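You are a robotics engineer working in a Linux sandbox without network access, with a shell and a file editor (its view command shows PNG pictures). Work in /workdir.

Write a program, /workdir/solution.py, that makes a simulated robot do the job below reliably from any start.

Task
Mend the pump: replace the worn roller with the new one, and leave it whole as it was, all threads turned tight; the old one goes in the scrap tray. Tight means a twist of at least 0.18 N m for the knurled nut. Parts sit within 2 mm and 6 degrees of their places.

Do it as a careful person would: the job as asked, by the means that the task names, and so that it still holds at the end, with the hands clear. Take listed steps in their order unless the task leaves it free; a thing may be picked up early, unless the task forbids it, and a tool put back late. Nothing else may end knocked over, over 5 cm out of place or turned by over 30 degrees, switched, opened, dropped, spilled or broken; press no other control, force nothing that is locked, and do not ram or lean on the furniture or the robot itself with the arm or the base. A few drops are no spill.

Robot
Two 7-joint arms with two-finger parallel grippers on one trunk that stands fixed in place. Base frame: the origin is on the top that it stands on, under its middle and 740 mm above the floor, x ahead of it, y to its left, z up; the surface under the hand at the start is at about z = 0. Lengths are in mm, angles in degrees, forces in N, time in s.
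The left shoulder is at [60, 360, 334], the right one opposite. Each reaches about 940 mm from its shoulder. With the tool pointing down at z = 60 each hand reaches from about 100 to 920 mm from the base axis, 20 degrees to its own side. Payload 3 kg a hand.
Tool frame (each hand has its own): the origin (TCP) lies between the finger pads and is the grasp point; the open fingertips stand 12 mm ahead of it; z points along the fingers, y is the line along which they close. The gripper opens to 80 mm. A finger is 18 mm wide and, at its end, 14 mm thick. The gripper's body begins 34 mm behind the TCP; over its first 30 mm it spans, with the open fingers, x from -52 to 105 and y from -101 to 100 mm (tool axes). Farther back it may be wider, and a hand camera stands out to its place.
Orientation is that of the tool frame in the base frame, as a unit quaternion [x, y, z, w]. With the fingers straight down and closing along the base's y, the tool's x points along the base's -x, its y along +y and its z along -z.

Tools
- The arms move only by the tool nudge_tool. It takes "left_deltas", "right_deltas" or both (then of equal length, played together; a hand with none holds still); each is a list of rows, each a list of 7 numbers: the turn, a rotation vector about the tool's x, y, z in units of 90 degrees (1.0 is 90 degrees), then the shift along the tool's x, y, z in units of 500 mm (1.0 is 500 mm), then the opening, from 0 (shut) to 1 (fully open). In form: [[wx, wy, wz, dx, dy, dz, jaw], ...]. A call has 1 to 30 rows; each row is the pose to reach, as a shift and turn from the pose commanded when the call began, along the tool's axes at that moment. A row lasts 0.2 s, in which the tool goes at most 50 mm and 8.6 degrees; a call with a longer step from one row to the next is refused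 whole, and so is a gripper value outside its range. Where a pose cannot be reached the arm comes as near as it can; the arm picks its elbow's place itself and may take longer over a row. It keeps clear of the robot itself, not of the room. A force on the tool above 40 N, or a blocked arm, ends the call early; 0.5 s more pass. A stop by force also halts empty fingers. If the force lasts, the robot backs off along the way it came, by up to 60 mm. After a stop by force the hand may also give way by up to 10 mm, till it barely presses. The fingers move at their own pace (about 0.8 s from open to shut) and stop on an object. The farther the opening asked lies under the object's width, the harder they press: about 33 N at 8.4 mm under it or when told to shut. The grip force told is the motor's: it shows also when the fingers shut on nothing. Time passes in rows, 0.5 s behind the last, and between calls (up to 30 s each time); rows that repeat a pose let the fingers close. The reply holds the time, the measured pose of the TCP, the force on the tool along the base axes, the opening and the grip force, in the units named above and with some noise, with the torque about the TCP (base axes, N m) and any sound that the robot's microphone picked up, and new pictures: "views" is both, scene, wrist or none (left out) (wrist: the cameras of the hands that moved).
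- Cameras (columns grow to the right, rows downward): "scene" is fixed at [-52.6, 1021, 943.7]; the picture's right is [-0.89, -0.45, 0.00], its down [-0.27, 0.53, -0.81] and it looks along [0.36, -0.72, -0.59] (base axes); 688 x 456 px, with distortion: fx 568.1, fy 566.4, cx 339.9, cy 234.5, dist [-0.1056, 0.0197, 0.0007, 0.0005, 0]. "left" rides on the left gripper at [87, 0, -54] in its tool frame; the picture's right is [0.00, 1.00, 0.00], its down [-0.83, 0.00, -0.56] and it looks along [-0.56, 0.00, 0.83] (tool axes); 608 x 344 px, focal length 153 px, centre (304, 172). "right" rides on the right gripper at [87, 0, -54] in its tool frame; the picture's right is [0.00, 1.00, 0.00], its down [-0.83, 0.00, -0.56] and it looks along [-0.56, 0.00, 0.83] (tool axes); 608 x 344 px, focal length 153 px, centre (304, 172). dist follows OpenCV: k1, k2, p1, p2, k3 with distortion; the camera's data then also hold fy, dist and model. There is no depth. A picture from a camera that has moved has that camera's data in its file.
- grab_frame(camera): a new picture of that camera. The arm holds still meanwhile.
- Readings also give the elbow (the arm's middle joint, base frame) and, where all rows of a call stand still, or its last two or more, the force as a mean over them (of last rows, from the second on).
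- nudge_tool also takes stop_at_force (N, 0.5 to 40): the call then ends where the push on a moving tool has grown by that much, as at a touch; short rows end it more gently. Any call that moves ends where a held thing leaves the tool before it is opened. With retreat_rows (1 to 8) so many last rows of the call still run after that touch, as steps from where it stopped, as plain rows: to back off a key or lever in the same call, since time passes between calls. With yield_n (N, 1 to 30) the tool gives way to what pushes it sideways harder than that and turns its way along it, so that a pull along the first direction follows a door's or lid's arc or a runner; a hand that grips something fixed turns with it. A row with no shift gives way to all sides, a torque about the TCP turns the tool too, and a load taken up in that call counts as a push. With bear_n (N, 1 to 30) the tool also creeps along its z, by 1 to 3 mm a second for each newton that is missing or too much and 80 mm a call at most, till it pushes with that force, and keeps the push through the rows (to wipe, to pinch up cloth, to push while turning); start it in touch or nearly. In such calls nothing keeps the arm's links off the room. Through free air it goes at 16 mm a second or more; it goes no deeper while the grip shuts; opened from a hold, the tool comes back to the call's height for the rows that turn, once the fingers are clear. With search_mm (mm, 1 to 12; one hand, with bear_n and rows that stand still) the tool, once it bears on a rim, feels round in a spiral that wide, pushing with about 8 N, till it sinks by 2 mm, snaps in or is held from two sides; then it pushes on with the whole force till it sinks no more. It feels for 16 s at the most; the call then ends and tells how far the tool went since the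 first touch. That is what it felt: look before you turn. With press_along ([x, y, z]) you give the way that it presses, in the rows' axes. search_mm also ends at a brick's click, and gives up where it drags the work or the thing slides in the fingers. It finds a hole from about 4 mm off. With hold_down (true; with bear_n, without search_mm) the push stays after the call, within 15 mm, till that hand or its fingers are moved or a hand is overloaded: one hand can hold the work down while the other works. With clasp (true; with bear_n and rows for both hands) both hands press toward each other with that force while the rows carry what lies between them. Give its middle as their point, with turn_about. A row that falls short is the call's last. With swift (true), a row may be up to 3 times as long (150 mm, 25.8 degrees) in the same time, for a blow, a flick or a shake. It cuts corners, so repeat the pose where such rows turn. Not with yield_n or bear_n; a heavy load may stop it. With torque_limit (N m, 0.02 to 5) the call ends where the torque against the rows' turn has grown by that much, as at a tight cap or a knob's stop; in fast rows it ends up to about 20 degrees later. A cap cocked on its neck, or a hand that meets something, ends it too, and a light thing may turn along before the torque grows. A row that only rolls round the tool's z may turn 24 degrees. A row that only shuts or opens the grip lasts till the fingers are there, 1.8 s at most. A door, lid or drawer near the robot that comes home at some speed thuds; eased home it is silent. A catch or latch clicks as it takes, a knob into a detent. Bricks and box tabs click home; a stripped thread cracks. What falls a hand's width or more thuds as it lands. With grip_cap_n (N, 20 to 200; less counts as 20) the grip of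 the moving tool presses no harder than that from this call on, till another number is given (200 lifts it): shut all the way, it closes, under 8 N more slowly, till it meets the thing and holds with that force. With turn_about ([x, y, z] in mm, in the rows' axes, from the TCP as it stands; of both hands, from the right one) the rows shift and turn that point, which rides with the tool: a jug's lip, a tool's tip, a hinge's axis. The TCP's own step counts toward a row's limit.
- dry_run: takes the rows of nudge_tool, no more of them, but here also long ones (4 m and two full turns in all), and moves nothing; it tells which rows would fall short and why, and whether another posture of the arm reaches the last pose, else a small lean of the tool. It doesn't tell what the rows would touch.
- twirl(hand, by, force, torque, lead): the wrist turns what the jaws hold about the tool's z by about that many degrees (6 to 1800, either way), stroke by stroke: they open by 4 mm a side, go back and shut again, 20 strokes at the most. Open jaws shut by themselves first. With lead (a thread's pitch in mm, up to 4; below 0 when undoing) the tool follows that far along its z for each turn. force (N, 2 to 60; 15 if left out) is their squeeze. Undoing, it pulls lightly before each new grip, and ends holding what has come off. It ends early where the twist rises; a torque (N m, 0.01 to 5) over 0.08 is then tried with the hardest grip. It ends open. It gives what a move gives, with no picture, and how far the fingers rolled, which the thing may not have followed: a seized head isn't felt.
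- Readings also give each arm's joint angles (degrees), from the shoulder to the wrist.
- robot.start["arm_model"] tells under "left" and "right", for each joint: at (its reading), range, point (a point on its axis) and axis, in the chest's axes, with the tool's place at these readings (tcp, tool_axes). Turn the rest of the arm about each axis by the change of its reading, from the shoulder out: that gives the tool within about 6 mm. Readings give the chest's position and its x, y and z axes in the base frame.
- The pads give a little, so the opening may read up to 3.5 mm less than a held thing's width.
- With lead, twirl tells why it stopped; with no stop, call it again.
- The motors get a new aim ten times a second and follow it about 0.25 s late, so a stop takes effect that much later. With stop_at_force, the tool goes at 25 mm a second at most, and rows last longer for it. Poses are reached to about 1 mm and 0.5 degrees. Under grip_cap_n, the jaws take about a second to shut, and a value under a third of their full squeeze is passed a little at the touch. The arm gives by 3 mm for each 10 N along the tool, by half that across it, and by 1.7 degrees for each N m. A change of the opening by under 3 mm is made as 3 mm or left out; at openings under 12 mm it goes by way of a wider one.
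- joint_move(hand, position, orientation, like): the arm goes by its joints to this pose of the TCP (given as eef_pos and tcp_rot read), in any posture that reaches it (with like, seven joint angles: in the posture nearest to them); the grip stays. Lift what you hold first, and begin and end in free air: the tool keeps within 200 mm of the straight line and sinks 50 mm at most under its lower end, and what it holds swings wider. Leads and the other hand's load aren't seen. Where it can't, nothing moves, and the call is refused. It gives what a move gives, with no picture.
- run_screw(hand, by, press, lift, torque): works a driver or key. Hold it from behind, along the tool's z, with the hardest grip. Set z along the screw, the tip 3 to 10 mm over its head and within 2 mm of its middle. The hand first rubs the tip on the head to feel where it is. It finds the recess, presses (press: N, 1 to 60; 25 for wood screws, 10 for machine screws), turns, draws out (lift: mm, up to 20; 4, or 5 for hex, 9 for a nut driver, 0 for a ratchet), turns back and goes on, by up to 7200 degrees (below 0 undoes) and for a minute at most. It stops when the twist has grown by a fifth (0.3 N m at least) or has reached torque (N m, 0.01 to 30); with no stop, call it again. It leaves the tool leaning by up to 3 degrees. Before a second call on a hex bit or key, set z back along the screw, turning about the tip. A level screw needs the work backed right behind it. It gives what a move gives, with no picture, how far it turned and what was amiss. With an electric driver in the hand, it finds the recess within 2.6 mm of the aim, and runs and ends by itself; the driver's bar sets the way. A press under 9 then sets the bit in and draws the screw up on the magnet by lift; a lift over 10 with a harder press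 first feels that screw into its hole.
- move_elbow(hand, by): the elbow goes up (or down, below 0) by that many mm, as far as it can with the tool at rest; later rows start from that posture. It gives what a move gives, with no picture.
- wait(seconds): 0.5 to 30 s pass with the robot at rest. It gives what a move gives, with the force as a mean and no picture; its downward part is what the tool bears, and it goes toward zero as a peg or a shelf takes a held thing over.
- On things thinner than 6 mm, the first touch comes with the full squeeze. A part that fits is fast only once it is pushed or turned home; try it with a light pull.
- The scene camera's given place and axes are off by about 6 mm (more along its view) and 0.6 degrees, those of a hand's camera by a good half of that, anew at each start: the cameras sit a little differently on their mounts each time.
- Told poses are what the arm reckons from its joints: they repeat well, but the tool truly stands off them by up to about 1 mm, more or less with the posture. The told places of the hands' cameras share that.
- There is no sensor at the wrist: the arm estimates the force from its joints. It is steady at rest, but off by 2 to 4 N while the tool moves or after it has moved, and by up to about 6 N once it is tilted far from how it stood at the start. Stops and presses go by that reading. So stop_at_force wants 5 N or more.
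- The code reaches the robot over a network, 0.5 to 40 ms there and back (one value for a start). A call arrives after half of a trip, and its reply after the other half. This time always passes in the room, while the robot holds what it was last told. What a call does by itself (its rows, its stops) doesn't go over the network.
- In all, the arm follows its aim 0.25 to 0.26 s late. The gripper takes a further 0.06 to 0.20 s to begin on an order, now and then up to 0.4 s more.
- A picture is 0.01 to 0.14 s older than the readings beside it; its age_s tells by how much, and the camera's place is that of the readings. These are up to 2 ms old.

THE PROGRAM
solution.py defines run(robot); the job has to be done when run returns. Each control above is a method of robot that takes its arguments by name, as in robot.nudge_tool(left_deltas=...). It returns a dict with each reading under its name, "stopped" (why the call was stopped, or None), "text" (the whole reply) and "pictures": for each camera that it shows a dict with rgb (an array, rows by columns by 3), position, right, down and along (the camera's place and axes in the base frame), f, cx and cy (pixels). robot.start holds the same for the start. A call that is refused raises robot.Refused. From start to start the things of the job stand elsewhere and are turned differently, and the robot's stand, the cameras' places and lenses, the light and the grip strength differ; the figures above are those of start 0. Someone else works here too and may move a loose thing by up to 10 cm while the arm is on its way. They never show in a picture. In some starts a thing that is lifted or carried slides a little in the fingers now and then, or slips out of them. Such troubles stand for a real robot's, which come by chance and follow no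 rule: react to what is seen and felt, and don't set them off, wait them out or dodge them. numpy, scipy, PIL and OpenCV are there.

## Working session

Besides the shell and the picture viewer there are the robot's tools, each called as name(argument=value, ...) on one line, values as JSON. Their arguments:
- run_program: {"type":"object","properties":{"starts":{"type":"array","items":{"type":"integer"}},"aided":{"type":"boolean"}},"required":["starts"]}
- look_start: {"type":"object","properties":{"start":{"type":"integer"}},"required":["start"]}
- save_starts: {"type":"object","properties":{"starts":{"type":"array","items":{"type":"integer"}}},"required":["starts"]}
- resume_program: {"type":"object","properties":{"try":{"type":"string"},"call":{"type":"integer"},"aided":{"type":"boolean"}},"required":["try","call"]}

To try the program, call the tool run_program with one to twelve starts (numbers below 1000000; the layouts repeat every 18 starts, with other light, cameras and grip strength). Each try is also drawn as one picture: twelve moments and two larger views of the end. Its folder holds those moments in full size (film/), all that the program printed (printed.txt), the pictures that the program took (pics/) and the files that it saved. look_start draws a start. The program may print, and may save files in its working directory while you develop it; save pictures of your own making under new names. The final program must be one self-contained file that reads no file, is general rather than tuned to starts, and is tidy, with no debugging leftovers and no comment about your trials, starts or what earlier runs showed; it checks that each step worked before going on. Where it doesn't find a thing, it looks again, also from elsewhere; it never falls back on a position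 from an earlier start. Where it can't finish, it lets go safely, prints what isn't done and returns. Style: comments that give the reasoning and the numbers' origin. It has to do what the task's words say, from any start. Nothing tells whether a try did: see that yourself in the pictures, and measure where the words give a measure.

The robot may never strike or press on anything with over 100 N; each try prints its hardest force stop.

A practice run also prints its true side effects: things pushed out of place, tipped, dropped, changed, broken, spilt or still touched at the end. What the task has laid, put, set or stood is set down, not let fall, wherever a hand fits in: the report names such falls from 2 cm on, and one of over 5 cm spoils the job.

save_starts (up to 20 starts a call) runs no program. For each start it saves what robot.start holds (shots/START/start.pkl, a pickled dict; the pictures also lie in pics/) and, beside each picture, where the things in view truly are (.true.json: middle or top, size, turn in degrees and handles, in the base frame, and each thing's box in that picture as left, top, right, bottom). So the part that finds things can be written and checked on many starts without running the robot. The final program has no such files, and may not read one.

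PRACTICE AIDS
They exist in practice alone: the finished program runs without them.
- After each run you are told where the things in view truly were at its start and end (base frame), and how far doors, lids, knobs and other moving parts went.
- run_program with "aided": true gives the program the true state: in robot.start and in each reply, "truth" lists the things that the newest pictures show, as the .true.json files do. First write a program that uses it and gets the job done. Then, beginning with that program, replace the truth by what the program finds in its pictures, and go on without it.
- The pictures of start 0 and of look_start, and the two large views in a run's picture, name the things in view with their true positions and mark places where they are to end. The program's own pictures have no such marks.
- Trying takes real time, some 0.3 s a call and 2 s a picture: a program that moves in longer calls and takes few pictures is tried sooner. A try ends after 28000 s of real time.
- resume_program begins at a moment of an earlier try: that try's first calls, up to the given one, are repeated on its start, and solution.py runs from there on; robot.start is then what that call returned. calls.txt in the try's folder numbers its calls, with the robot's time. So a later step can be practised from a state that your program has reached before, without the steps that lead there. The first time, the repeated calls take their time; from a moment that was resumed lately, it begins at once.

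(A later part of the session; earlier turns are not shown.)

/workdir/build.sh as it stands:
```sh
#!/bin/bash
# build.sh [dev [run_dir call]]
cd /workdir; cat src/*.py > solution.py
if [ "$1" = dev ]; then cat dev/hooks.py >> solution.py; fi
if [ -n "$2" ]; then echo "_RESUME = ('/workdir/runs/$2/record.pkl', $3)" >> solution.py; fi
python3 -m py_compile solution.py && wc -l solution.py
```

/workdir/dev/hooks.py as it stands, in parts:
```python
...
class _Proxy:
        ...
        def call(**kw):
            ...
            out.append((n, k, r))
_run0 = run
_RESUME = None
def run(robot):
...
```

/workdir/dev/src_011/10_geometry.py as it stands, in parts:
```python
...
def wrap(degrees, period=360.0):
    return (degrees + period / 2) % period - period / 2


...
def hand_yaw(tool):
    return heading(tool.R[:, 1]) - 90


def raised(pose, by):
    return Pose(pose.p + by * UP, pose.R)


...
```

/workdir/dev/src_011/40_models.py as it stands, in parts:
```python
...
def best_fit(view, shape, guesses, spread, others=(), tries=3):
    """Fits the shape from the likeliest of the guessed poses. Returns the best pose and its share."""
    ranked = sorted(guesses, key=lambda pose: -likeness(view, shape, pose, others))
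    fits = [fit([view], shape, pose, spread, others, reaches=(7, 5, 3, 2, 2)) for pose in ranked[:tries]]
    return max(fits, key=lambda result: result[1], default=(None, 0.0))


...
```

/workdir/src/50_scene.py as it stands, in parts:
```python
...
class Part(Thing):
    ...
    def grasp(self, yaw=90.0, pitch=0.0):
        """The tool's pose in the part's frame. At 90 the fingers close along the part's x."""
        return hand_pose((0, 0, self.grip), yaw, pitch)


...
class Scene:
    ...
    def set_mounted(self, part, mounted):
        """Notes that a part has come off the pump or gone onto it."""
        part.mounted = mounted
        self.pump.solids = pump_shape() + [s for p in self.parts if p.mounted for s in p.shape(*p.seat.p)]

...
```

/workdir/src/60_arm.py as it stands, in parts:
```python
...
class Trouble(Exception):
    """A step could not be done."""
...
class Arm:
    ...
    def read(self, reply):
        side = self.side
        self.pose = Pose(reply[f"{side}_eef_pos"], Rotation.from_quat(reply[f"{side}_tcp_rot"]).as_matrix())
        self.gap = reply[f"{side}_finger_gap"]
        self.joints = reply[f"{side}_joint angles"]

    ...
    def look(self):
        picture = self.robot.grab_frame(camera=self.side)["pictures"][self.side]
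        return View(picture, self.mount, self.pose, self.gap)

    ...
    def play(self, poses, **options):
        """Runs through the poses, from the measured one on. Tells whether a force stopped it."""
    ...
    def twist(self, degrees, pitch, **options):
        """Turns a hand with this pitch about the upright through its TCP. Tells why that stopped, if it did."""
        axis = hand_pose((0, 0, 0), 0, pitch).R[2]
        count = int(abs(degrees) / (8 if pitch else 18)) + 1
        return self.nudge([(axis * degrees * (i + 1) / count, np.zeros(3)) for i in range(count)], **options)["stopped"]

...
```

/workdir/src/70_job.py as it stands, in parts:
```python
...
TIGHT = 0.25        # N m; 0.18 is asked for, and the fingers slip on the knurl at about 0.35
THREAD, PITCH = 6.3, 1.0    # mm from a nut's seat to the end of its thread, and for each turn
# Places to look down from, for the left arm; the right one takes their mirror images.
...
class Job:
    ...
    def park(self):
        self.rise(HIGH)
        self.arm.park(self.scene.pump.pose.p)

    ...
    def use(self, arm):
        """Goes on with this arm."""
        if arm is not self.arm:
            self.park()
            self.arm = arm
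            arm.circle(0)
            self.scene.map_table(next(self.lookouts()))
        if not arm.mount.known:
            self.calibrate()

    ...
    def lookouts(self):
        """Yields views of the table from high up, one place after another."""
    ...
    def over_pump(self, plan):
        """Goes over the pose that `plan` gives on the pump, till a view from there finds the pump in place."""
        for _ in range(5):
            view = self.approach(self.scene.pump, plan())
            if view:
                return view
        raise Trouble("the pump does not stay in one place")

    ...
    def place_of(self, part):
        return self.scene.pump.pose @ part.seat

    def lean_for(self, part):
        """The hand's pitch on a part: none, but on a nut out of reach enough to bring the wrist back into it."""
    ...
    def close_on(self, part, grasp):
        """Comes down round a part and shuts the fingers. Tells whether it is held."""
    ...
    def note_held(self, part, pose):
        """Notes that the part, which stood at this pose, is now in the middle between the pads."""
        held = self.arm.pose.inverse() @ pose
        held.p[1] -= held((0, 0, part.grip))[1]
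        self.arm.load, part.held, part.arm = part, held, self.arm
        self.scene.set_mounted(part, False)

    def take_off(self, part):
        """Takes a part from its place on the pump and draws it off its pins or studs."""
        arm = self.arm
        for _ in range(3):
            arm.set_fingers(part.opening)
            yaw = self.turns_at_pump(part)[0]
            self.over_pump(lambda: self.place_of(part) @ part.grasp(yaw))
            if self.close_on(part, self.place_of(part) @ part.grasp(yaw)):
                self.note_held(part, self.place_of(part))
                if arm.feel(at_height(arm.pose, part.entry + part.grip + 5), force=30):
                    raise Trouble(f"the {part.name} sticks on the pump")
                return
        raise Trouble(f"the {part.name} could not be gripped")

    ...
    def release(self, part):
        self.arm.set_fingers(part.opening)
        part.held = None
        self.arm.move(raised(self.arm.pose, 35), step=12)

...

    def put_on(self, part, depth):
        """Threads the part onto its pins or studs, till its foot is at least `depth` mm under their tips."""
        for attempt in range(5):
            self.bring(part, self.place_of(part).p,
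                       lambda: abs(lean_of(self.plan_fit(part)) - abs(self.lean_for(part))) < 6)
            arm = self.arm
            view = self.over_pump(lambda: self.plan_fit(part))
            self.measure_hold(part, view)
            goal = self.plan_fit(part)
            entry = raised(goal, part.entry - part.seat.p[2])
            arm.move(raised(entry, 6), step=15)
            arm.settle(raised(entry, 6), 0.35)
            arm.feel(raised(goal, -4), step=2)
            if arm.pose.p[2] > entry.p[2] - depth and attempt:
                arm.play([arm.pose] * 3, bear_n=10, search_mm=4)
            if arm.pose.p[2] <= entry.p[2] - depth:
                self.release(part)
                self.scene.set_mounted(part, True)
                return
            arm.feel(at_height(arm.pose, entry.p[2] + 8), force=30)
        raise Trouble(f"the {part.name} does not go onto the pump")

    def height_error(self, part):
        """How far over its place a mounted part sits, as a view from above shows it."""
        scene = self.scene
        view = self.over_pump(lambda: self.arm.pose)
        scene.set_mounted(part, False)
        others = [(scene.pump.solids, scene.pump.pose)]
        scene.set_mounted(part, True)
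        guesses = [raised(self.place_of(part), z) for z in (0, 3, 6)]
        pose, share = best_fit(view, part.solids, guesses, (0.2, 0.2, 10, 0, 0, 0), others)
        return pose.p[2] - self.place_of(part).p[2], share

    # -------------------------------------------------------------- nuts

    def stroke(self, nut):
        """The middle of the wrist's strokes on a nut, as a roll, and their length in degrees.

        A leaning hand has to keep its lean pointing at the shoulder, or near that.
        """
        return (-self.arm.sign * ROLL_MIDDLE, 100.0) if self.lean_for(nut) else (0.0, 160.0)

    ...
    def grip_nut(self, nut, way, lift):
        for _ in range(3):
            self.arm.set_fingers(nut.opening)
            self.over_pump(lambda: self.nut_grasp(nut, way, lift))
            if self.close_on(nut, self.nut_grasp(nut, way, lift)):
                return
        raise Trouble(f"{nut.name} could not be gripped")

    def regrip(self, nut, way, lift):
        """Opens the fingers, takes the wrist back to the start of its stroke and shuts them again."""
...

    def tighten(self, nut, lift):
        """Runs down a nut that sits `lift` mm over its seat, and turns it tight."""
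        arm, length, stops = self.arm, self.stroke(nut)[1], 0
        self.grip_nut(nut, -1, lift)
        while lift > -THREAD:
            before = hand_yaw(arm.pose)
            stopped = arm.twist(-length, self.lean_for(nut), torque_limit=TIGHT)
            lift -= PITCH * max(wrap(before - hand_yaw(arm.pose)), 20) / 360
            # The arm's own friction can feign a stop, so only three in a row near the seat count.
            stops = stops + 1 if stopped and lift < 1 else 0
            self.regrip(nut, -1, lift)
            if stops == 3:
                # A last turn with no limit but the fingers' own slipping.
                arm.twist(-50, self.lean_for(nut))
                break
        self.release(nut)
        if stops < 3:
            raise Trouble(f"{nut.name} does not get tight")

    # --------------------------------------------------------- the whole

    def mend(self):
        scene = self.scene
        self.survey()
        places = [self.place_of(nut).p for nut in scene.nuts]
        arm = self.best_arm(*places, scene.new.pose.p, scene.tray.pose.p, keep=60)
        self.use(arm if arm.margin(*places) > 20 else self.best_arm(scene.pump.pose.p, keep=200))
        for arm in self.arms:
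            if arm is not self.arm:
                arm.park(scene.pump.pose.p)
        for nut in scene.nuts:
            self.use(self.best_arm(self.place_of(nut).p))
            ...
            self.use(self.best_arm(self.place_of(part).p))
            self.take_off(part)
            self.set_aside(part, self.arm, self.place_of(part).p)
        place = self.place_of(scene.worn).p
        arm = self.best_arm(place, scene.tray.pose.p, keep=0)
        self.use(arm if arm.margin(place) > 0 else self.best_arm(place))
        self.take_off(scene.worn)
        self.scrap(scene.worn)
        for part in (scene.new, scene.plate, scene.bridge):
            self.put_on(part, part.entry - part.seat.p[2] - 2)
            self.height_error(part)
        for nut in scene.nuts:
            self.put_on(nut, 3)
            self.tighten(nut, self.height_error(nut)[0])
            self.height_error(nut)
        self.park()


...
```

run_program(starts=[21,32,20,34], aided=true)

```text
start 21: the program ran to its end; ended at 217 s after 171 calls; force stops 0; side effects: none; picture: runs/016_start21/film.png
truly, at the start (base frame, mm): media pump middle [298.0, 104.0, 65.0], turned -87.0 degrees; roller middle [311.0, 83.0, 89.0], turned -87.0 degrees; roller middle [309.0, 125.0, 89.0], turned -87.0 degrees; roller middle [261.0, -236.0, 13.0], turned 52.0 degrees; roller plate middle [292.0, 103.0, 116.0], turned -87.0 degrees; bearing bridge middle [298.0, 104.0, 121.0], turned -87.0 degrees; knurled nut middle [295.0, 170.0, 126.0], turned -87.0 degrees; knurled nut middle [301.0, 38.0, 126.0], turned -87.0 degrees; worn roller middle [274.0, 103.0, 89.0], turned -87.0 degrees; scrap tray top [355.0, -183.0, 4.0], turned -80.0 degrees; leaflet middle [624.0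, -57.0, 133.0], turned -83.0 degrees
truly, at the end (base frame, mm): media pump middle [298.0, 103.0, 65.0], turned -87.0 degrees; roller middle [261.0, -236.0, 13.0], turned 52.0 degrees; roller plate middle [292.0, 103.0, 116.0], turned -87.0 degrees; bearing bridge middle [298.0, 103.0, 121.0], turned -87.0 degrees; knurled nut middle [295.0, 169.0, 126.0], turned -111.0 degrees; knurled nut middle [301.0, 38.0, 126.0], turned -111.0 degrees; worn roller middle [274.0, 102.0, 89.0], turned -87.0 degrees; scrap tray top [355.0, -183.0, 4.0], turned -80.0 degrees; scrap tray middle [355.0, -183.0, 15.0], turned -80.0 degrees; leaflet middle [624.0, -57.0, 133.0], turned -83.0 degrees

start 32: the program ran to its end; ended at 244 s after 180 calls; force stops 0; side effects: none; picture: runs/016_start32/film.png
truly, at the start (base frame, mm): media pump middle [356.0, 342.0, 65.0], turned -74.0 degrees; roller middle [389.0, 4.0, 13.0], turned 85.0 degrees; roller plate middle [350.0, 340.0, 116.0], turned -74.0 degrees; bearing bridge middle [356.0, 342.0, 121.0], turned -74.0 degrees; knurled nut middle [338.0, 405.0, 126.0], turned -74.0 degrees; knurled nut middle [374.0, 278.0, 126.0], turned -74.0 degrees; worn roller middle [333.0, 335.0, 89.0], turned -74.0 degrees; scrap tray top [269.0, 96.0, 4.0], turned 169.0 degrees; leaflet middle [620.0, 252.0, 133.0], turned -74.0 degrees; scrap tray middle [269.0, 96.0, 15.0], turned 169.0 degrees
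truly, at the end (base frame, mm): media pump middle [355.0, 342.0, 65.0], turned -74.0 degrees; roller middle [389.0, 4.0, 13.0], turned 85.0 degrees; roller plate middle [349.0, 340.0, 116.0], turned -74.0 degrees; bearing bridge middle [355.0, 342.0, 121.0], turned -74.0 degrees; knurled nut middle [337.0, 405.0, 126.0], turned -101.0 degrees; knurled nut middle [373.0, 278.0, 126.0], turned -98.0 degrees; worn roller middle [332.0, 335.0, 89.0], turned -74.0 degrees; scrap tray top [269.0, 96.0, 4.0], turned 169.0 degrees; leaflet middle [620.0, 252.0, 133.0], turned -74.0 degrees; scrap tray middle [269.0, 96.0, 15.0], turned 169.0 degrees

start 20: the program ran to its end; ended at 218 s after 167 calls; force stops 0; side effects: none; picture: runs/016_start20/film.png
truly, at the start (base frame, mm): media pump middle [220.0, 139.0, 65.0], turned -47.0 degrees; roller middle [243.0, 132.0, 89.0], turned -47.0 degrees; roller middle [336.0, -82.0, 13.0], turned -139.0 degrees; roller plate middle [216.0, 135.0, 116.0], turned -47.0 degrees; bearing bridge middle [220.0, 139.0, 121.0], turned -47.0 degrees; knurled nut middle [175.0, 188.0, 126.0], turned -47.0 degrees; knurled nut middle [265.0, 91.0, 126.0], turned -47.0 degrees; worn roller middle [203.0, 123.0, 89.0], turned -47.0 degrees; scrap tray top [206.0, -158.0, 4.0], turned -60.0 degrees; leaflet middle [508.0, 152.0, 133.0], turned -78.0 degrees
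truly, at the end (base frame, mm): media pump middle [220.0, 139.0, 65.0], turned -47.0 degrees; roller middle [336.0, -82.0, 13.0], turned -139.0 degrees; roller plate middle [216.0, 135.0, 116.0], turned -47.0 degrees; bearing bridge middle [220.0, 139.0, 121.0], turned -47.0 degrees; knurled nut middle [175.0, 188.0, 126.0], turned -71.0 degrees; knurled nut middle [265.0, 91.0, 126.0], turned -77.0 degrees; worn roller middle [203.0, 123.0, 89.0], turned -47.0 degrees; scrap tray top [206.0, -158.0, 4.0], turned -60.0 degrees; leaflet middle [508.0, 152.0, 133.0], turned -78.0 degrees; scrap tray middle [206.0, -158.0, 15.0], turned -60.0 degrees

start 34: the program ran to its end; ended at 207 s after 164 calls; force stops 0; side effects: none; picture: runs/016_start34/film.png
truly, at the start (base frame, mm): media pump middle [280.0, -27.0, 65.0], turned -103.0 degrees; roller middle [296.0, -10.0, 89.0], turned -103.0 degrees; roller middle [154.0, -42.0, 13.0], turned -24.0 degrees; roller plate middle [274.0, -26.0, 116.0], turned -103.0 degrees; bearing bridge middle [280.0, -27.0, 121.0], turned -103.0 degrees; knurled nut middle [295.0, 37.0, 126.0], turned -103.0 degrees; knurled nut middle [265.0, -92.0, 126.0], turned -103.0 degrees; worn roller middle [257.0, -22.0, 89.0], turned -103.0 degrees; scrap tray top [189.0, -272.0, 4.0], turned -179.0 degrees; leaflet middle [526.0, 17.0, 133.0], turned -85.0 degrees
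truly, at the end (base frame, mm): media pump middle [280.0, -27.0, 65.0], turned -104.0 degrees; roller middle [287.0, -50.0, 89.0], turned -104.0 degrees; roller middle [296.0, -10.0, 89.0], turned -104.0 degrees; roller middle [154.0, -42.0, 13.0], turned -24.0 degrees; roller plate middle [274.0, -26.0, 116.0], turned -104.0 degrees; bearing bridge middle [280.0, -27.0, 121.0], turned -104.0 degrees; knurled nut middle [295.0, 37.0, 126.0], turned -132.0 degrees; knurled nut middle [264.0, -92.0, 126.0], turned -132.0 degrees; worn roller middle [257.0, -22.0, 89.0], turned -104.0 degrees; scrap tray top [189.0, -272.0, 4.0], turned -179.0 degrees; scrap tray middle [189.0, -272.0, 15.0], turned -179.0 degrees; leaflet middle [526.0, 17.0, 133.0], turned -85.0 degrees
```

```bash
cd /workdir; for s in 21 32 20 34; do echo; echo == $s; grep -E "YAW|torq=|Trace|Error|!!|crack|sound" runs/016_start$s/log.txt | sed -E 's/ +/ /g' | awk '/YAW/{printf "%s=%s ", $4,$5; if($4=="extra100") print ""; next} /torq=/{ match($0,/Tz [-0-9.]+ g [0-9.\/]+/); printf "[%s %s] ", substr($0,RSTART+3,RLENGTH-3), ($0 ~ /stopped/ ? "STOP" : ""); next} {print}'; done
```

```text
== 21
orig=0.0 regrip=161.0 regrip=-39.0 [0.03 g 24.6/33 STOP] regrip=241.0 [-0.02 g 25.1/33 ] regrip=81.0 [-0.13 g 24.6/33 STOP] regrip=-5.0 [-0.28 g 24.6/33 STOP] regrip=-7.0 [-0.06 g 24.6/33 STOP] regrip=-7.0 done=-22.0 extra100=-24.0 
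orig=0.0 regrip=160.0 regrip=-40.0 [0.14 g 24.6/33 STOP] regrip=266.0 [0.01 g 25.2/33 ] regrip=106.0 [-0.17 g 24.6/33 STOP] regrip=-2.0 [-0.38 g 24.6/33 STOP] regrip=-12.0 [-0.22 g 24.8/33 STOP] regrip=-17.0 done=-23.0 extra100=-24.0 

== 32
orig=0.0 regrip=100.0 regrip=201.0 [-0.19 g 25.1/33 ] regrip=100.0 [-0.25 g 25.3/33 STOP] regrip=90.0 [-0.38 g 24.6/33 STOP] regrip=-8.0 [-0.40 g 24.6/33 STOP] regrip=-6.0 done=-25.0 extra100=-26.0 
orig=0.0 regrip=160.0 regrip=-39.0 [-0.16 g 25.3/32 ] regrip=160.0 [-0.09 g 24.6/33 ] regrip=0.0 [-0.49 g 24.6/33 STOP] regrip=-17.0 [-0.25 g 25.3/33 STOP] regrip=-17.0 [-0.19 g 24.8/33 STOP] regrip=-20.0 done=-23.0 extra100=-24.0 

== 20
orig=0.0 regrip=160.0 regrip=-39.0 [0.05 g 24.8/38 ] regrip=161.0 [0.12 g 25.3/39 ] regrip=1.0 [0.23 g 24.6/38 STOP] regrip=-16.0 [-0.25 g 24.6/38 STOP] regrip=-7.0 [-0.01 g 24.6/38 STOP] regrip=-8.0 done=-23.0 extra100=-24.0 
orig=0.0 regrip=161.0 regrip=-39.0 [0.05 g 25.1/38 ] regrip=161.0 [-0.02 g 24.6/38 STOP] regrip=3.0 [-0.07 g 24.8/38 STOP] regrip=4.0 [-0.22 g 24.8/38 STOP] regrip=-16.0 done=-29.0 extra100=-30.0 

== 34
orig=0.0 regrip=160.0 regrip=-39.0 [0.12 g 25.3/44 ] regrip=161.0 [0.14 g 24.6/44 STOP] regrip=1.0 [-0.18 g 24.6/44 STOP] regrip=-4.0 [-0.18 g 24.6/44 STOP] regrip=-13.0 done=-28.0 extra100=-29.0 
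orig=0.0 regrip=160.0 regrip=-39.0 [0.02 g 25.0/44 STOP] regrip=-65.0 [0.09 g 24.6/44 ] regrip=136.0 [-0.13 g 25.0/44 STOP] regrip=-1.0 [-0.28 g 24.6/44 STOP] regrip=-24.0 [-0.15 g 24.6/44 STOP] regrip=-8.0 done=-27.0 extra100=-28.0 
```

```bash
cd /workdir
python3 - <<'EOF'
p='/workdir/src/70_job.py'; s=open(p).read()
a=s.index("    def tighten(self"); b=s.index("    # --------------------------------------------------------- the whole")
s=s[:a]+'''    def tighten(self, nut, lift):
        """Runs down a nut that sits `lift` mm over its seat, and turns it tight."""
        arm, length, stops = self.arm, self.stroke(nut)[1], 0
        self.grip_nut(nut, -1, lift)
        for _ in range(int(lift / PITCH * 360 / length) + 25):
            before = hand_yaw(arm.pose)
            stopped = arm.twist(-length, self.lean_for(nut), torque_limit=TIGHT)
            lift -= PITCH * wrap(before - hand_yaw(arm.pose)) / 360
            # The arm's own friction can feign a stop, so only three in a row at the seat count.
            stops = stops + 1 if stopped and lift < 0.2 else 0
            self.regrip(nut, -1, lift)
            if stops == 3:
                # A new grip can turn the nut back a little, so the last turn goes on till the fingers slip.
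                arm.twist(-80, self.lean_for(nut))
                break
        self.release(nut)
        if stops < 3:
            raise Trouble(f"{nut.name} does not get tight")

    def screw_on(self, nut):
        self.install(nut, THREAD)
        lift = THREAD
        for _ in range(3):
            self.tighten(nut, lift)
            lift = self.lift_of(nut)
            if lift < 1.2:
                return
            lift = min(lift, THREAD)
        raise Trouble(f"{nut.name} does not come down to the bridge")

'''+s[b:]
a=s.index("    def height_error(self"); b=s.index("    # -------------------------------------------------------------- nuts")
s=s[:a]+'''    def lift_of(self, part):
        """How far over its seat a mounted part is, as a view from above shows it; infinite if it is not there."""
        scene = self.scene
        view = self.over_pump(lambda: self.arm.pose)
        scene.set_mounted(part, False)
        others = [(scene.pump.solids, scene.pump.pose)]
        scene.set_mounted(part, True)
        guesses = [raised(self.place_of(part), z) for z in (0, 3, 6)]
        pose, share = best_fit(view, part.solids, guesses, (0.2, 0.2, 10, 0, 0, 0), others)
        return pose.p[2] - self.place_of(part).p[2] if share >= part.trust else np.inf

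    def install(self, part, lift=0.0):
        """Puts a part on, and sees that it has come down to `lift` mm over its seat."""
        for _ in range(3):
            self.put_on(part, lift)
            found = self.lift_of(part)
            if found < lift + 1.7:
                return
            self.take_off(part, min(found, lift + 5))
        raise Trouble(f"the {part.name} does not sit down in its place")

'''+s[b:]
s=s.replace('''    def put_on(self, part, depth):
        """Threads the part onto its pins or studs, till its foot is at least `depth` mm under their tips."""''','''    def put_on(self, part, lift):
        """Threads the part onto its pins or studs, down to about `lift` mm over its seat."""''')
s=s.replace('''            if arm.pose.p[2] > entry.p[2] - depth and attempt:
                arm.play([arm.pose] * 3, bear_n=10, search_mm=4)
            if arm.pose.p[2] <= entry.p[2] - depth:''','''            if arm.pose.p[2] > goal.p[2] + lift + 2.2 and attempt:
                arm.play([arm.pose] * 3, bear_n=10, search_mm=4)
            if arm.pose.p[2] <= goal.p[2] + lift + 2.2:''')
s=s.replace('''    def take_off(self, part):''','''    def take_off(self, part, lift=0.0):''').replace('''            if self.close_on(part, self.place_of(part) @ part.grasp(yaw)):
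                self.note_held(part, self.place_of(part))''','''            place = raised(self.place_of(part), lift)
            if self.close_on(part, place @ part.grasp(yaw)):
                self.note_held(part, place)''')
a=s.index("        for part in (scene.new, scene.plate, scene.bridge):"); b=s.index("        self.park()\n\n\ndef run")
s=s[:a]+'''        for part in (scene.new, scene.plate, scene.bridge):
            self.install(part)
        for nut in scene.nuts:
            self.screw_on(nut)
'''+s[b:]
s=s.replace("THREAD, PITCH = 6.3, 1.0","THREAD, PITCH = 6.0, 1.0")
open(p,'w').write(s)
p='/workdir/dev/hooks.py'; s=open(p).read()
s=s.replace("_run0 = run\n","""_mend0 = Job.mend
def _mend(self):
    try: _mend0(self)
    except Slipped:
        self.arm.load = None; self.arm.look(); self.arm.call('wait', seconds=2); self.arm.look()
        for p in self.scene.parts: p.held = None
        for _, v in zip(range(3), self.lookouts()): pass
        raise
Job.mend = _mend
_run0 = run
""")
open(p,'w').write(s)
EOF
./build.sh dev
```

```text
1532 solution.py
```

run_program(starts=[36,38,39,40,41,42,45,46,47,48,49,53], aided=true)

```text
start 36: the program ran to its end; ended at 927 s after 593 calls; force stops 0; side effects: none; picture: runs/017_start36/film.png
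truly, at the start (base frame, mm): media pump middle [278.0, 132.0, 65.0], turned -38.0 degrees; roller middle [301.0, 129.0, 89.0], turned -38.0 degrees; roller middle [269.0, 154.0, 89.0], turned -38.0 degrees; roller middle [348.0, -120.0, 13.0], turned -138.0 degrees; roller plate middle [274.0, 127.0, 116.0], turned -38.0 degrees; bearing bridge middle [278.0, 132.0, 121.0], turned -38.0 degrees; knurled nut middle [226.0, 173.0, 126.0], turned -38.0 degrees; knurled nut middle [330.0, 91.0, 126.0], turned -38.0 degrees; scrap tray top [224.0, -209.0, 4.0], turned -9.0 degrees; leaflet middle [610.0, -41.0, 133.0], turned -109.0 degrees
truly, at the end (base frame, mm): media pump middle [278.0, 131.0, 65.0], turned -38.0 degrees; roller middle [301.0, 128.0, 89.0], turned -38.0 degrees; roller middle [269.0, 154.0, 89.0], turned -38.0 degrees; roller middle [263.0, 113.0, 89.0], turned -177.0 degrees; roller plate middle [274.0, 127.0, 116.0], turned -38.0 degrees; bearing bridge middle [278.0, 131.0, 121.0], turned -39.0 degrees; knurled nut middle [226.0, 172.0, 126.0], turned 82.0 degrees; knurled nut middle [329.0, 90.0, 126.0], turned 128.0 degrees; worn roller middle [225.0, -207.0, 17.0], turned -29.0 degrees; scrap tray top [224.0, -209.0, 4.0], turned -9.0 degrees

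start 38: the program ran to its end; ended at 606 s after 371 calls; force stops 1, the hardest at 73 N; side effects: pu plate is still touched; picture: runs/017_start38/film.png
truly, at the start (base frame, mm): media pump middle [220.0, 139.0, 65.0], turned -47.0 degrees; roller middle [336.0, -82.0, 13.0], turned -139.0 degrees; roller plate middle [216.0, 135.0, 116.0], turned -47.0 degrees; bearing bridge middle [220.0, 139.0, 121.0], turned -47.0 degrees; knurled nut middle [175.0, 188.0, 126.0], turned -47.0 degrees; knurled nut middle [265.0, 91.0, 126.0], turned -47.0 degrees; worn roller middle [203.0, 123.0, 89.0], turned -47.0 degrees; scrap tray top [206.0, -158.0, 4.0], turned -60.0 degrees; leaflet middle [508.0, 152.0, 133.0], turned -78.0 degrees
truly, at the end (base frame, mm): media pump middle [220.0, 139.0, 65.0], turned -47.0 degrees; roller middle [243.0, 132.0, 89.0], turned -47.0 degrees; roller middle [215.0, 163.0, 89.0], turned -47.0 degrees; roller middle [203.0, 123.0, 89.0], turned 157.0 degrees; roller plate middle [521.0, -40.0, 207.0], turned -98.0 degrees; bearing bridge middle [440.0, -159.0, 12.0], turned 43.0 degrees; knurled nut middle [399.0, -60.0, 9.0], turned 21.0 degrees; knurled nut middle [361.0, -140.0, 9.0], turned 89.0 degrees; worn roller middle [206.0, -158.0, 17.0], turned 136.0 degrees; scrap tray top [206.0, -158.0, 4.0], turned -60.0 degrees; leaflet middle [470.0, 237.0, 133.0], turned -76.0 degrees; scrap tray middle [206.0, -158.0, 15.0], turned -60.0 degrees
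Not done: the right arm met something on its way

start 39: the program ran to its end; ended at 970 s after 611 calls; force stops 0; side effects: none; picture: runs/017_start39/film.png
truly, at the start (base frame, mm): media pump middle [298.0, 104.0, 65.0], turned -87.0 degrees; roller middle [311.0, 84.0, 89.0], turned -87.0 degrees; roller middle [309.0, 125.0, 89.0], turned -87.0 degrees; roller middle [261.0, -236.0, 13.0], turned 52.0 degrees; roller plate middle [292.0, 103.0, 116.0], turned -87.0 degrees; bearing bridge middle [298.0, 104.0, 121.0], turned -87.0 degrees; knurled nut middle [295.0, 170.0, 126.0], turned -87.0 degrees; knurled nut middle [301.0, 38.0, 126.0], turned -87.0 degrees; worn roller middle [274.0, 103.0, 89.0], turned -87.0 degrees; scrap tray top [355.0, -183.0, 4.0], turned -80.0 degrees; leaflet middle [624.0, -57.0, 133.0], turned -83.0 degrees; scrap tray middle [355.0, -183.0, 15.0], turned -80.0 degrees
truly, at the end (base frame, mm): media pump middle [298.0, 104.0, 65.0], turned -87.0 degrees; roller middle [311.0, 84.0, 89.0], turned -87.0 degrees; roller middle [309.0, 125.0, 89.0], turned -87.0 degrees; roller middle [274.0, 102.0, 89.0], turned 11.0 degrees; roller plate middle [292.0, 104.0, 116.0], turned -88.0 degrees; bearing bridge middle [298.0, 104.0, 121.0], turned -87.0 degrees; knurled nut middle [295.0, 169.0, 126.0], turned 153.0 degrees; knurled nut middle [301.0, 38.0, 126.0], turned 10.0 degrees; worn roller middle [354.0, -184.0, 17.0], turned 121.0 degrees; scrap tray top [355.0, -183.0, 4.0], turned -80.0 degrees

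start 40: the program ran to its end; ended at 911 s after 573 calls; force stops 0; side effects: none; picture: runs/017_start40/film.png
truly, at the start (base frame, mm): media pump middle [340.0, 327.0, 65.0], turned -58.0 degrees; roller middle [361.0, 316.0, 89.0], turned -58.0 degrees; roller middle [339.0, 351.0, 89.0], turned -58.0 degrees; roller middle [348.0, -77.0, 13.0], turned -86.0 degrees; roller plate middle [335.0, 324.0, 116.0], turned -58.0 degrees; bearing bridge middle [340.0, 327.0, 121.0], turned -58.0 degrees; knurled nut middle [305.0, 383.0, 126.0], turned -58.0 degrees; knurled nut middle [375.0, 271.0, 126.0], turned -58.0 degrees; worn roller middle [320.0, 314.0, 89.0], turned -58.0 degrees; leaflet middle [602.0, 127.0, 133.0], turned -94.0 degrees
truly, at the end (base frame, mm): media pump middle [340.0, 326.0, 65.0], turned -58.0 degrees; roller middle [361.0, 315.0, 89.0], turned -58.0 degrees; roller middle [339.0, 350.0, 89.0], turned -58.0 degrees; roller middle [320.0, 314.0, 89.0], turned -144.0 degrees; roller plate middle [335.0, 323.0, 116.0], turned -58.0 degrees; bearing bridge middle [340.0, 327.0, 121.0], turned -58.0 degrees; knurled nut middle [305.0, 382.0, 126.0], turned 22.0 degrees; knurled nut middle [375.0, 270.0, 126.0], turned 62.0 degrees; worn roller middle [149.0, -33.0, 17.0], turned 75.0 degrees; scrap tray top [149.0, -32.0, 4.0], turned 91.0 degrees

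start 41: the program ran to its end; ended at 517 s after 317 calls; force stops 0; side effects: none; picture: runs/017_start41/film.png
truly, at the start (base frame, mm): media pump middle [379.0, 148.0, 65.0], turned -76.0 degrees; roller middle [396.0, 131.0, 89.0], turned -76.0 degrees; roller middle [385.0, 171.0, 89.0], turned -76.0 degrees; roller middle [381.0, -20.0, 13.0], turned 64.0 degrees; roller plate middle [373.0, 146.0, 116.0], turned -76.0 degrees; bearing bridge middle [379.0, 148.0, 121.0], turned -76.0 degrees; knurled nut middle [363.0, 212.0, 126.0], turned -76.0 degrees; knurled nut middle [395.0, 84.0, 126.0], turned -76.0 degrees; worn roller middle [356.0, 142.0, 89.0], turned -76.0 degrees; scrap tray top [260.0, -197.0, 4.0], turned -145.0 degrees; leaflet middle [636.0, -9.0, 133.0], turned -92.0 degrees
truly, at the end (base frame, mm): media pump middle [379.0, 148.0, 65.0], turned -76.0 degrees; roller middle [396.0, 131.0, 89.0], turned -76.0 degrees; roller middle [385.0, 171.0, 89.0], turned -76.0 degrees; roller middle [380.0, -22.0, 13.0], turned 62.0 degrees; roller plate middle [194.0, 20.0, 14.0], turned -83.0 degrees; bearing bridge middle [540.0, 299.0, 12.0], turned -19.0 degrees; knurled nut middle [421.0, 360.0, 9.0], turned 53.0 degrees; knurled nut middle [280.0, -40.0, 9.0], turned 3.0 degrees; worn roller middle [259.0, -197.0, 17.0], turned 20.0 degrees; scrap tray top [260.0, -197.0, 4.0], turned -145.0 degrees; scrap tray middle [260.0, -197.0, 15.0], turned -145.0 degrees; leaflet middle [636.0, -9.0, 133.0], turned -92.0 degrees
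Not done: the new roller could not be brought to its place

start 42: the program ran to its end; ended at 892 s after 562 calls; force stops 0; side effects: none; picture: runs/017_start42/film.png
truly, at the start (base frame, mm): media pump middle [283.0, 170.0, 65.0], turned -32.0 degrees; roller middle [307.0, 169.0, 89.0], turned -32.0 degrees; roller middle [272.0, 191.0, 89.0], turned -32.0 degrees; roller middle [265.0, 6.0, 13.0], turned 132.0 degrees; roller plate middle [280.0, 165.0, 116.0], turned -32.0 degrees; bearing bridge middle [283.0, 170.0, 121.0], turned -32.0 degrees; knurled nut middle [227.0, 205.0, 126.0], turned -32.0 degrees; knurled nut middle [339.0, 135.0, 126.0], turned -32.0 degrees; scrap tray top [325.0, -133.0, 4.0], turned 173.0 degrees; leaflet middle [565.0, 182.0, 133.0], turned -102.0 degrees
truly, at the end (base frame, mm): media pump middle [283.0, 170.0, 65.0], turned -32.0 degrees; roller middle [307.0, 169.0, 89.0], turned -32.0 degrees; roller middle [272.0, 191.0, 89.0], turned -32.0 degrees; roller middle [271.0, 149.0, 89.0], turned 125.0 degrees; roller plate middle [280.0, 165.0, 116.0], turned -32.0 degrees; bearing bridge middle [283.0, 170.0, 121.0], turned -32.0 degrees; knurled nut middle [227.0, 205.0, 126.0], turned 42.0 degrees; knurled nut middle [339.0, 134.0, 126.0], turned 70.0 degrees; worn roller middle [325.0, -134.0, 17.0], turned -27.0 degrees; scrap tray top [325.0, -133.0, 4.0], turned 173.0 degrees

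start 45: the program ran to its end; ended at 919 s after 571 calls; force stops 0; side effects: none; picture: runs/017_start45/film.png
truly, at the start (base frame, mm): media pump middle [157.0, -69.0, 65.0], turned -105.0 degrees; roller middle [163.0, -93.0, 89.0], turned -105.0 degrees; roller middle [174.0, -53.0, 89.0], turned -105.0 degrees; roller middle [403.0, 99.0, 13.0], turned 161.0 degrees; roller plate middle [151.0, -68.0, 116.0], turned -105.0 degrees; bearing bridge middle [157.0, -69.0, 121.0], turned -105.0 degrees; knurled nut middle [175.0, -6.0, 126.0], turned -105.0 degrees; knurled nut middle [140.0, -133.0, 126.0], turned -105.0 degrees; worn roller middle [134.0, -63.0, 89.0], turned -105.0 degrees; scrap tray top [393.0, 2.0, 4.0], turned 154.0 degrees; leaflet middle [603.0, 130.0, 133.0], turned -89.0 degrees
truly, at the end (base frame, mm): media pump middle [157.0, -69.0, 65.0], turned -105.0 degrees; roller middle [163.0, -92.0, 89.0], turned -105.0 degrees; roller middle [174.0, -52.0, 89.0], turned -105.0 degrees; roller middle [134.0, -63.0, 89.0], turned -34.0 degrees; roller plate middle [152.0, -68.0, 116.0], turned -105.0 degrees; bearing bridge middle [157.0, -70.0, 121.0], turned -105.0 degrees; knurled nut middle [140.0, -133.0, 126.0], turned -52.0 degrees; worn roller middle [394.0, 3.0, 17.0], turned 12.0 degrees

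start 46: the program ran to its end; ended at 401 s after 250 calls; force stops 1, the hardest at 40 N; side effects: none; picture: runs/017_start46/film.png
truly, at the start (base frame, mm): media pump middle [336.0, 194.0, 65.0], turned -88.0 degrees; roller middle [349.0, 173.0, 89.0], turned -88.0 degrees; roller middle [348.0, 215.0, 89.0], turned -88.0 degrees; roller middle [184.0, 199.0, 13.0], turned 45.0 degrees; roller plate middle [330.0, 193.0, 116.0], turned -88.0 degrees; bearing bridge middle [336.0, 194.0, 121.0], turned -88.0 degrees; knurled nut middle [334.0, 260.0, 126.0], turned -88.0 degrees; knurled nut middle [338.0, 128.0, 126.0], turned -88.0 degrees; worn roller middle [312.0, 193.0, 89.0], turned -88.0 degrees; scrap tray top [400.0, -40.0, 4.0], turned -90.0 degrees; leaflet middle [587.0, 185.0, 133.0], turned -86.0 degrees; scrap tray middle [400.0, -40.0, 15.0], turned -90.0 degrees
truly, at the end (base frame, mm): media pump middle [336.0, 194.0, 65.0], turned -88.0 degrees; roller middle [349.0, 173.0, 89.0], turned -88.0 degrees; roller middle [348.0, 215.0, 89.0], turned -88.0 degrees; roller middle [184.0, 199.0, 13.0], turned 45.0 degrees; roller plate middle [529.0, -130.0, 14.0], turned 173.0 degrees; bearing bridge middle [201.0, -19.0, 12.0], turned -67.0 degrees; knurled nut middle [159.0, 119.0, 9.0], turned 0.0 degrees; knurled nut middle [260.0, -1.0, 9.0], turned 42.0 degrees; worn roller middle [312.0, 193.0, 89.0], turned -88.0 degrees; scrap tray top [400.0, -40.0, 4.0], turned -90.0 degrees; scrap tray middle [400.0, -40.0, 15.0], turned -90.0 degrees; leaflet middle [587.0, 185.0, 133.0], turned -86.0 degrees
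Not done: the roller plate slipped out of the fingers

start 47: the program ran to its end; ended at 947 s after 609 calls; force stops 0; side effects: none; picture: runs/017_start47/film.png
truly, at the start (base frame, mm): media pump middle [255.0, 75.0, 65.0], turned -115.0 degrees; roller middle [257.0, 51.0, 89.0], turned -115.0 degrees; roller middle [275.0, 89.0, 89.0], turned -115.0 degrees; roller middle [253.0, -124.0, 13.0], turned -140.0 degrees; roller plate middle [250.0, 78.0, 116.0], turned -115.0 degrees; bearing bridge middle [255.0, 75.0, 121.0], turned -115.0 degrees; knurled nut middle [283.0, 135.0, 126.0], turned -115.0 degrees; knurled nut middle [227.0, 16.0, 126.0], turned -115.0 degrees; worn roller middle [233.0, 86.0, 89.0], turned -115.0 degrees; scrap tray top [400.0, -190.0, 4.0], turned -90.0 degrees; leaflet middle [567.0, 119.0, 133.0], turned -70.0 degrees; scrap tray middle [400.0, -190.0, 15.0], turned -90.0 degrees
truly, at the end (base frame, mm): media pump middle [256.0, 75.0, 65.0], turned -115.0 degrees; roller middle [258.0, 51.0, 89.0], turned -115.0 degrees; roller middle [275.0, 88.0, 89.0], turned -115.0 degrees; roller middle [234.0, 85.0, 89.0], turned -29.0 degrees; roller plate middle [250.0, 77.0, 116.0], turned -114.0 degrees; bearing bridge middle [256.0, 75.0, 121.0], turned -115.0 degrees; knurled nut middle [283.0, 134.0, 126.0], turned 9.0 degrees; knurled nut middle [228.0, 15.0, 126.0], turned 41.0 degrees; worn roller middle [399.0, -190.0, 17.0], turned 101.0 degrees; scrap tray top [400.0, -190.0, 4.0], turned -90.0 degrees

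start 48: the program ran to its end; ended at 900 s after 573 calls; force stops 2, the hardest at 46 N; side effects: none; picture: runs/017_start48/film.png
truly, at the start (base frame, mm): media pump middle [299.0, 28.0, 65.0], turned -108.0 degrees; roller middle [304.0, 5.0, 89.0], turned -108.0 degrees; roller middle [317.0, 44.0, 89.0], turned -108.0 degrees; roller middle [223.0, -153.0, 13.0], turned -15.0 degrees; roller plate middle [293.0, 30.0, 116.0], turned -108.0 degrees; bearing bridge middle [299.0, 28.0, 121.0], turned -108.0 degrees; knurled nut middle [320.0, 91.0, 126.0], turned -108.0 degrees; knurled nut middle [278.0, -34.0, 126.0], turned -108.0 degrees; worn roller middle [276.0, 36.0, 89.0], turned -108.0 degrees; scrap tray top [350.0, -190.0, 4.0], turned -90.0 degrees; leaflet middle [578.0, 15.0, 133.0], turned -100.0 degrees; scrap tray middle [350.0, -190.0, 15.0], turned -90.0 degrees
truly, at the end (base frame, mm): media pump middle [299.0, 29.0, 65.0], turned -108.0 degrees; roller middle [317.0, 45.0, 89.0], turned -108.0 degrees; roller middle [276.0, 36.0, 89.0], turned 116.0 degrees; roller plate middle [293.0, 31.0, 116.0], turned -108.0 degrees; bearing bridge middle [299.0, 29.0, 121.0], turned -108.0 degrees; knurled nut middle [319.0, 92.0, 126.0], turned 113.0 degrees; knurled nut middle [278.0, -34.0, 126.0], turned 31.0 degrees; worn roller middle [351.0, -190.0, 17.0], turned 81.0 degrees; scrap tray top [350.0, -190.0, 4.0], turned -90.0 degrees

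start 49: the program ran to its end; ended at 941 s after 590 calls; force stops 0; side effects: none; picture: runs/017_start49/film.png
truly, at the start (base frame, mm): media pump middle [307.0, 122.0, 65.0], turned -97.0 degrees; roller middle [317.0, 100.0, 89.0], turned -97.0 degrees; roller middle [322.0, 141.0, 89.0], turned -97.0 degrees; roller middle [174.0, 0.0, 13.0], turned 176.0 degrees; roller plate middle [301.0, 122.0, 116.0], turned -97.0 degrees; bearing bridge middle [307.0, 122.0, 121.0], turned -97.0 degrees; knurled nut middle [315.0, 187.0, 126.0], turned -97.0 degrees; knurled nut middle [299.0, 56.0, 126.0], turned -97.0 degrees; worn roller middle [283.0, 125.0, 89.0], turned -97.0 degrees; scrap tray top [228.0, -158.0, 4.0], turned 130.0 degrees; leaflet middle [577.0, 10.0, 133.0], turned -90.0 degrees
truly, at the end (base frame, mm): media pump middle [309.0, 122.0, 65.0], turned -98.0 degrees; roller middle [318.0, 100.0, 89.0], turned -98.0 degrees; roller middle [324.0, 141.0, 89.0], turned -98.0 degrees; roller middle [286.0, 125.0, 89.0], turned -86.0 degrees; roller plate middle [303.0, 123.0, 116.0], turned -98.0 degrees; bearing bridge middle [309.0, 123.0, 121.0], turned -98.0 degrees; knurled nut middle [319.0, 187.0, 126.0], turned 26.0 degrees; knurled nut middle [300.0, 57.0, 126.0], turned -1.0 degrees; worn roller middle [229.0, -158.0, 17.0], turned 154.0 degrees; scrap tray top [228.0, -158.0, 4.0], turned 130.0 degrees

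start 53: the program ran to its end; ended at 210 s after 129 calls; force stops 0; side effects: none; picture: runs/017_start53/film.png
truly, at the start (base frame, mm): media pump middle [193.0, 17.0, 65.0], turned -63.0 degrees; roller middle [213.0, 4.0, 89.0], turned -63.0 degrees; roller middle [194.0, 41.0, 89.0], turned -63.0 degrees; roller middle [278.0, -162.0, 13.0], turned 155.0 degrees; roller plate middle [188.0, 14.0, 116.0], turned -63.0 degrees; bearing bridge middle [193.0, 17.0, 121.0], turned -63.0 degrees; knurled nut middle [163.0, 76.0, 126.0], turned -63.0 degrees; knurled nut middle [224.0, -41.0, 126.0], turned -63.0 degrees; worn roller middle [172.0, 6.0, 89.0], turned -63.0 degrees; scrap tray top [404.0, 90.0, 4.0], turned 128.0 degrees; leaflet middle [643.0, -2.0, 133.0], turned -84.0 degrees; scrap tray middle [404.0, 90.0, 15.0], turned 128.0 degrees
truly, at the end (base frame, mm): media pump middle [212.0, 20.0, 65.0], turned -52.0 degrees; roller middle [234.0, 11.0, 89.0], turned -52.0 degrees; roller middle [209.0, 43.0, 89.0], turned -52.0 degrees; roller middle [278.0, -162.0, 13.0], turned 155.0 degrees; roller plate middle [208.0, 17.0, 116.0], turned -52.0 degrees; bearing bridge middle [212.0, 21.0, 121.0], turned -52.0 degrees; knurled nut middle [281.0, 200.0, 9.0], turned -178.0 degrees; knurled nut middle [253.0, -32.0, 127.0], turned 89.0 degrees; worn roller middle [193.0, 5.0, 89.0], turned -52.0 degrees; scrap tray top [404.0, 90.0, 4.0], turned 128.0 degrees; scrap tray middle [404.0, 90.0, 15.0], turned 128.0 degrees; leaflet middle [643.0, -2.0, 133.0], turned -84.0 degrees
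Not done: the fingers lost knurled nut 2
```

```bash
cd /workdir && ls && wc -l src/*.py
```

```text
__pycache__
build.sh
dev
pics
runs
shots
solution.py
src
start0
tab.py
   91 src/10_geometry.py
  139 src/20_shapes.py
  187 src/30_vision.py
  130 src/40_models.py
  184 src/50_scene.py
  198 src/60_arm.py
  502 src/70_job.py
 1431 total
```

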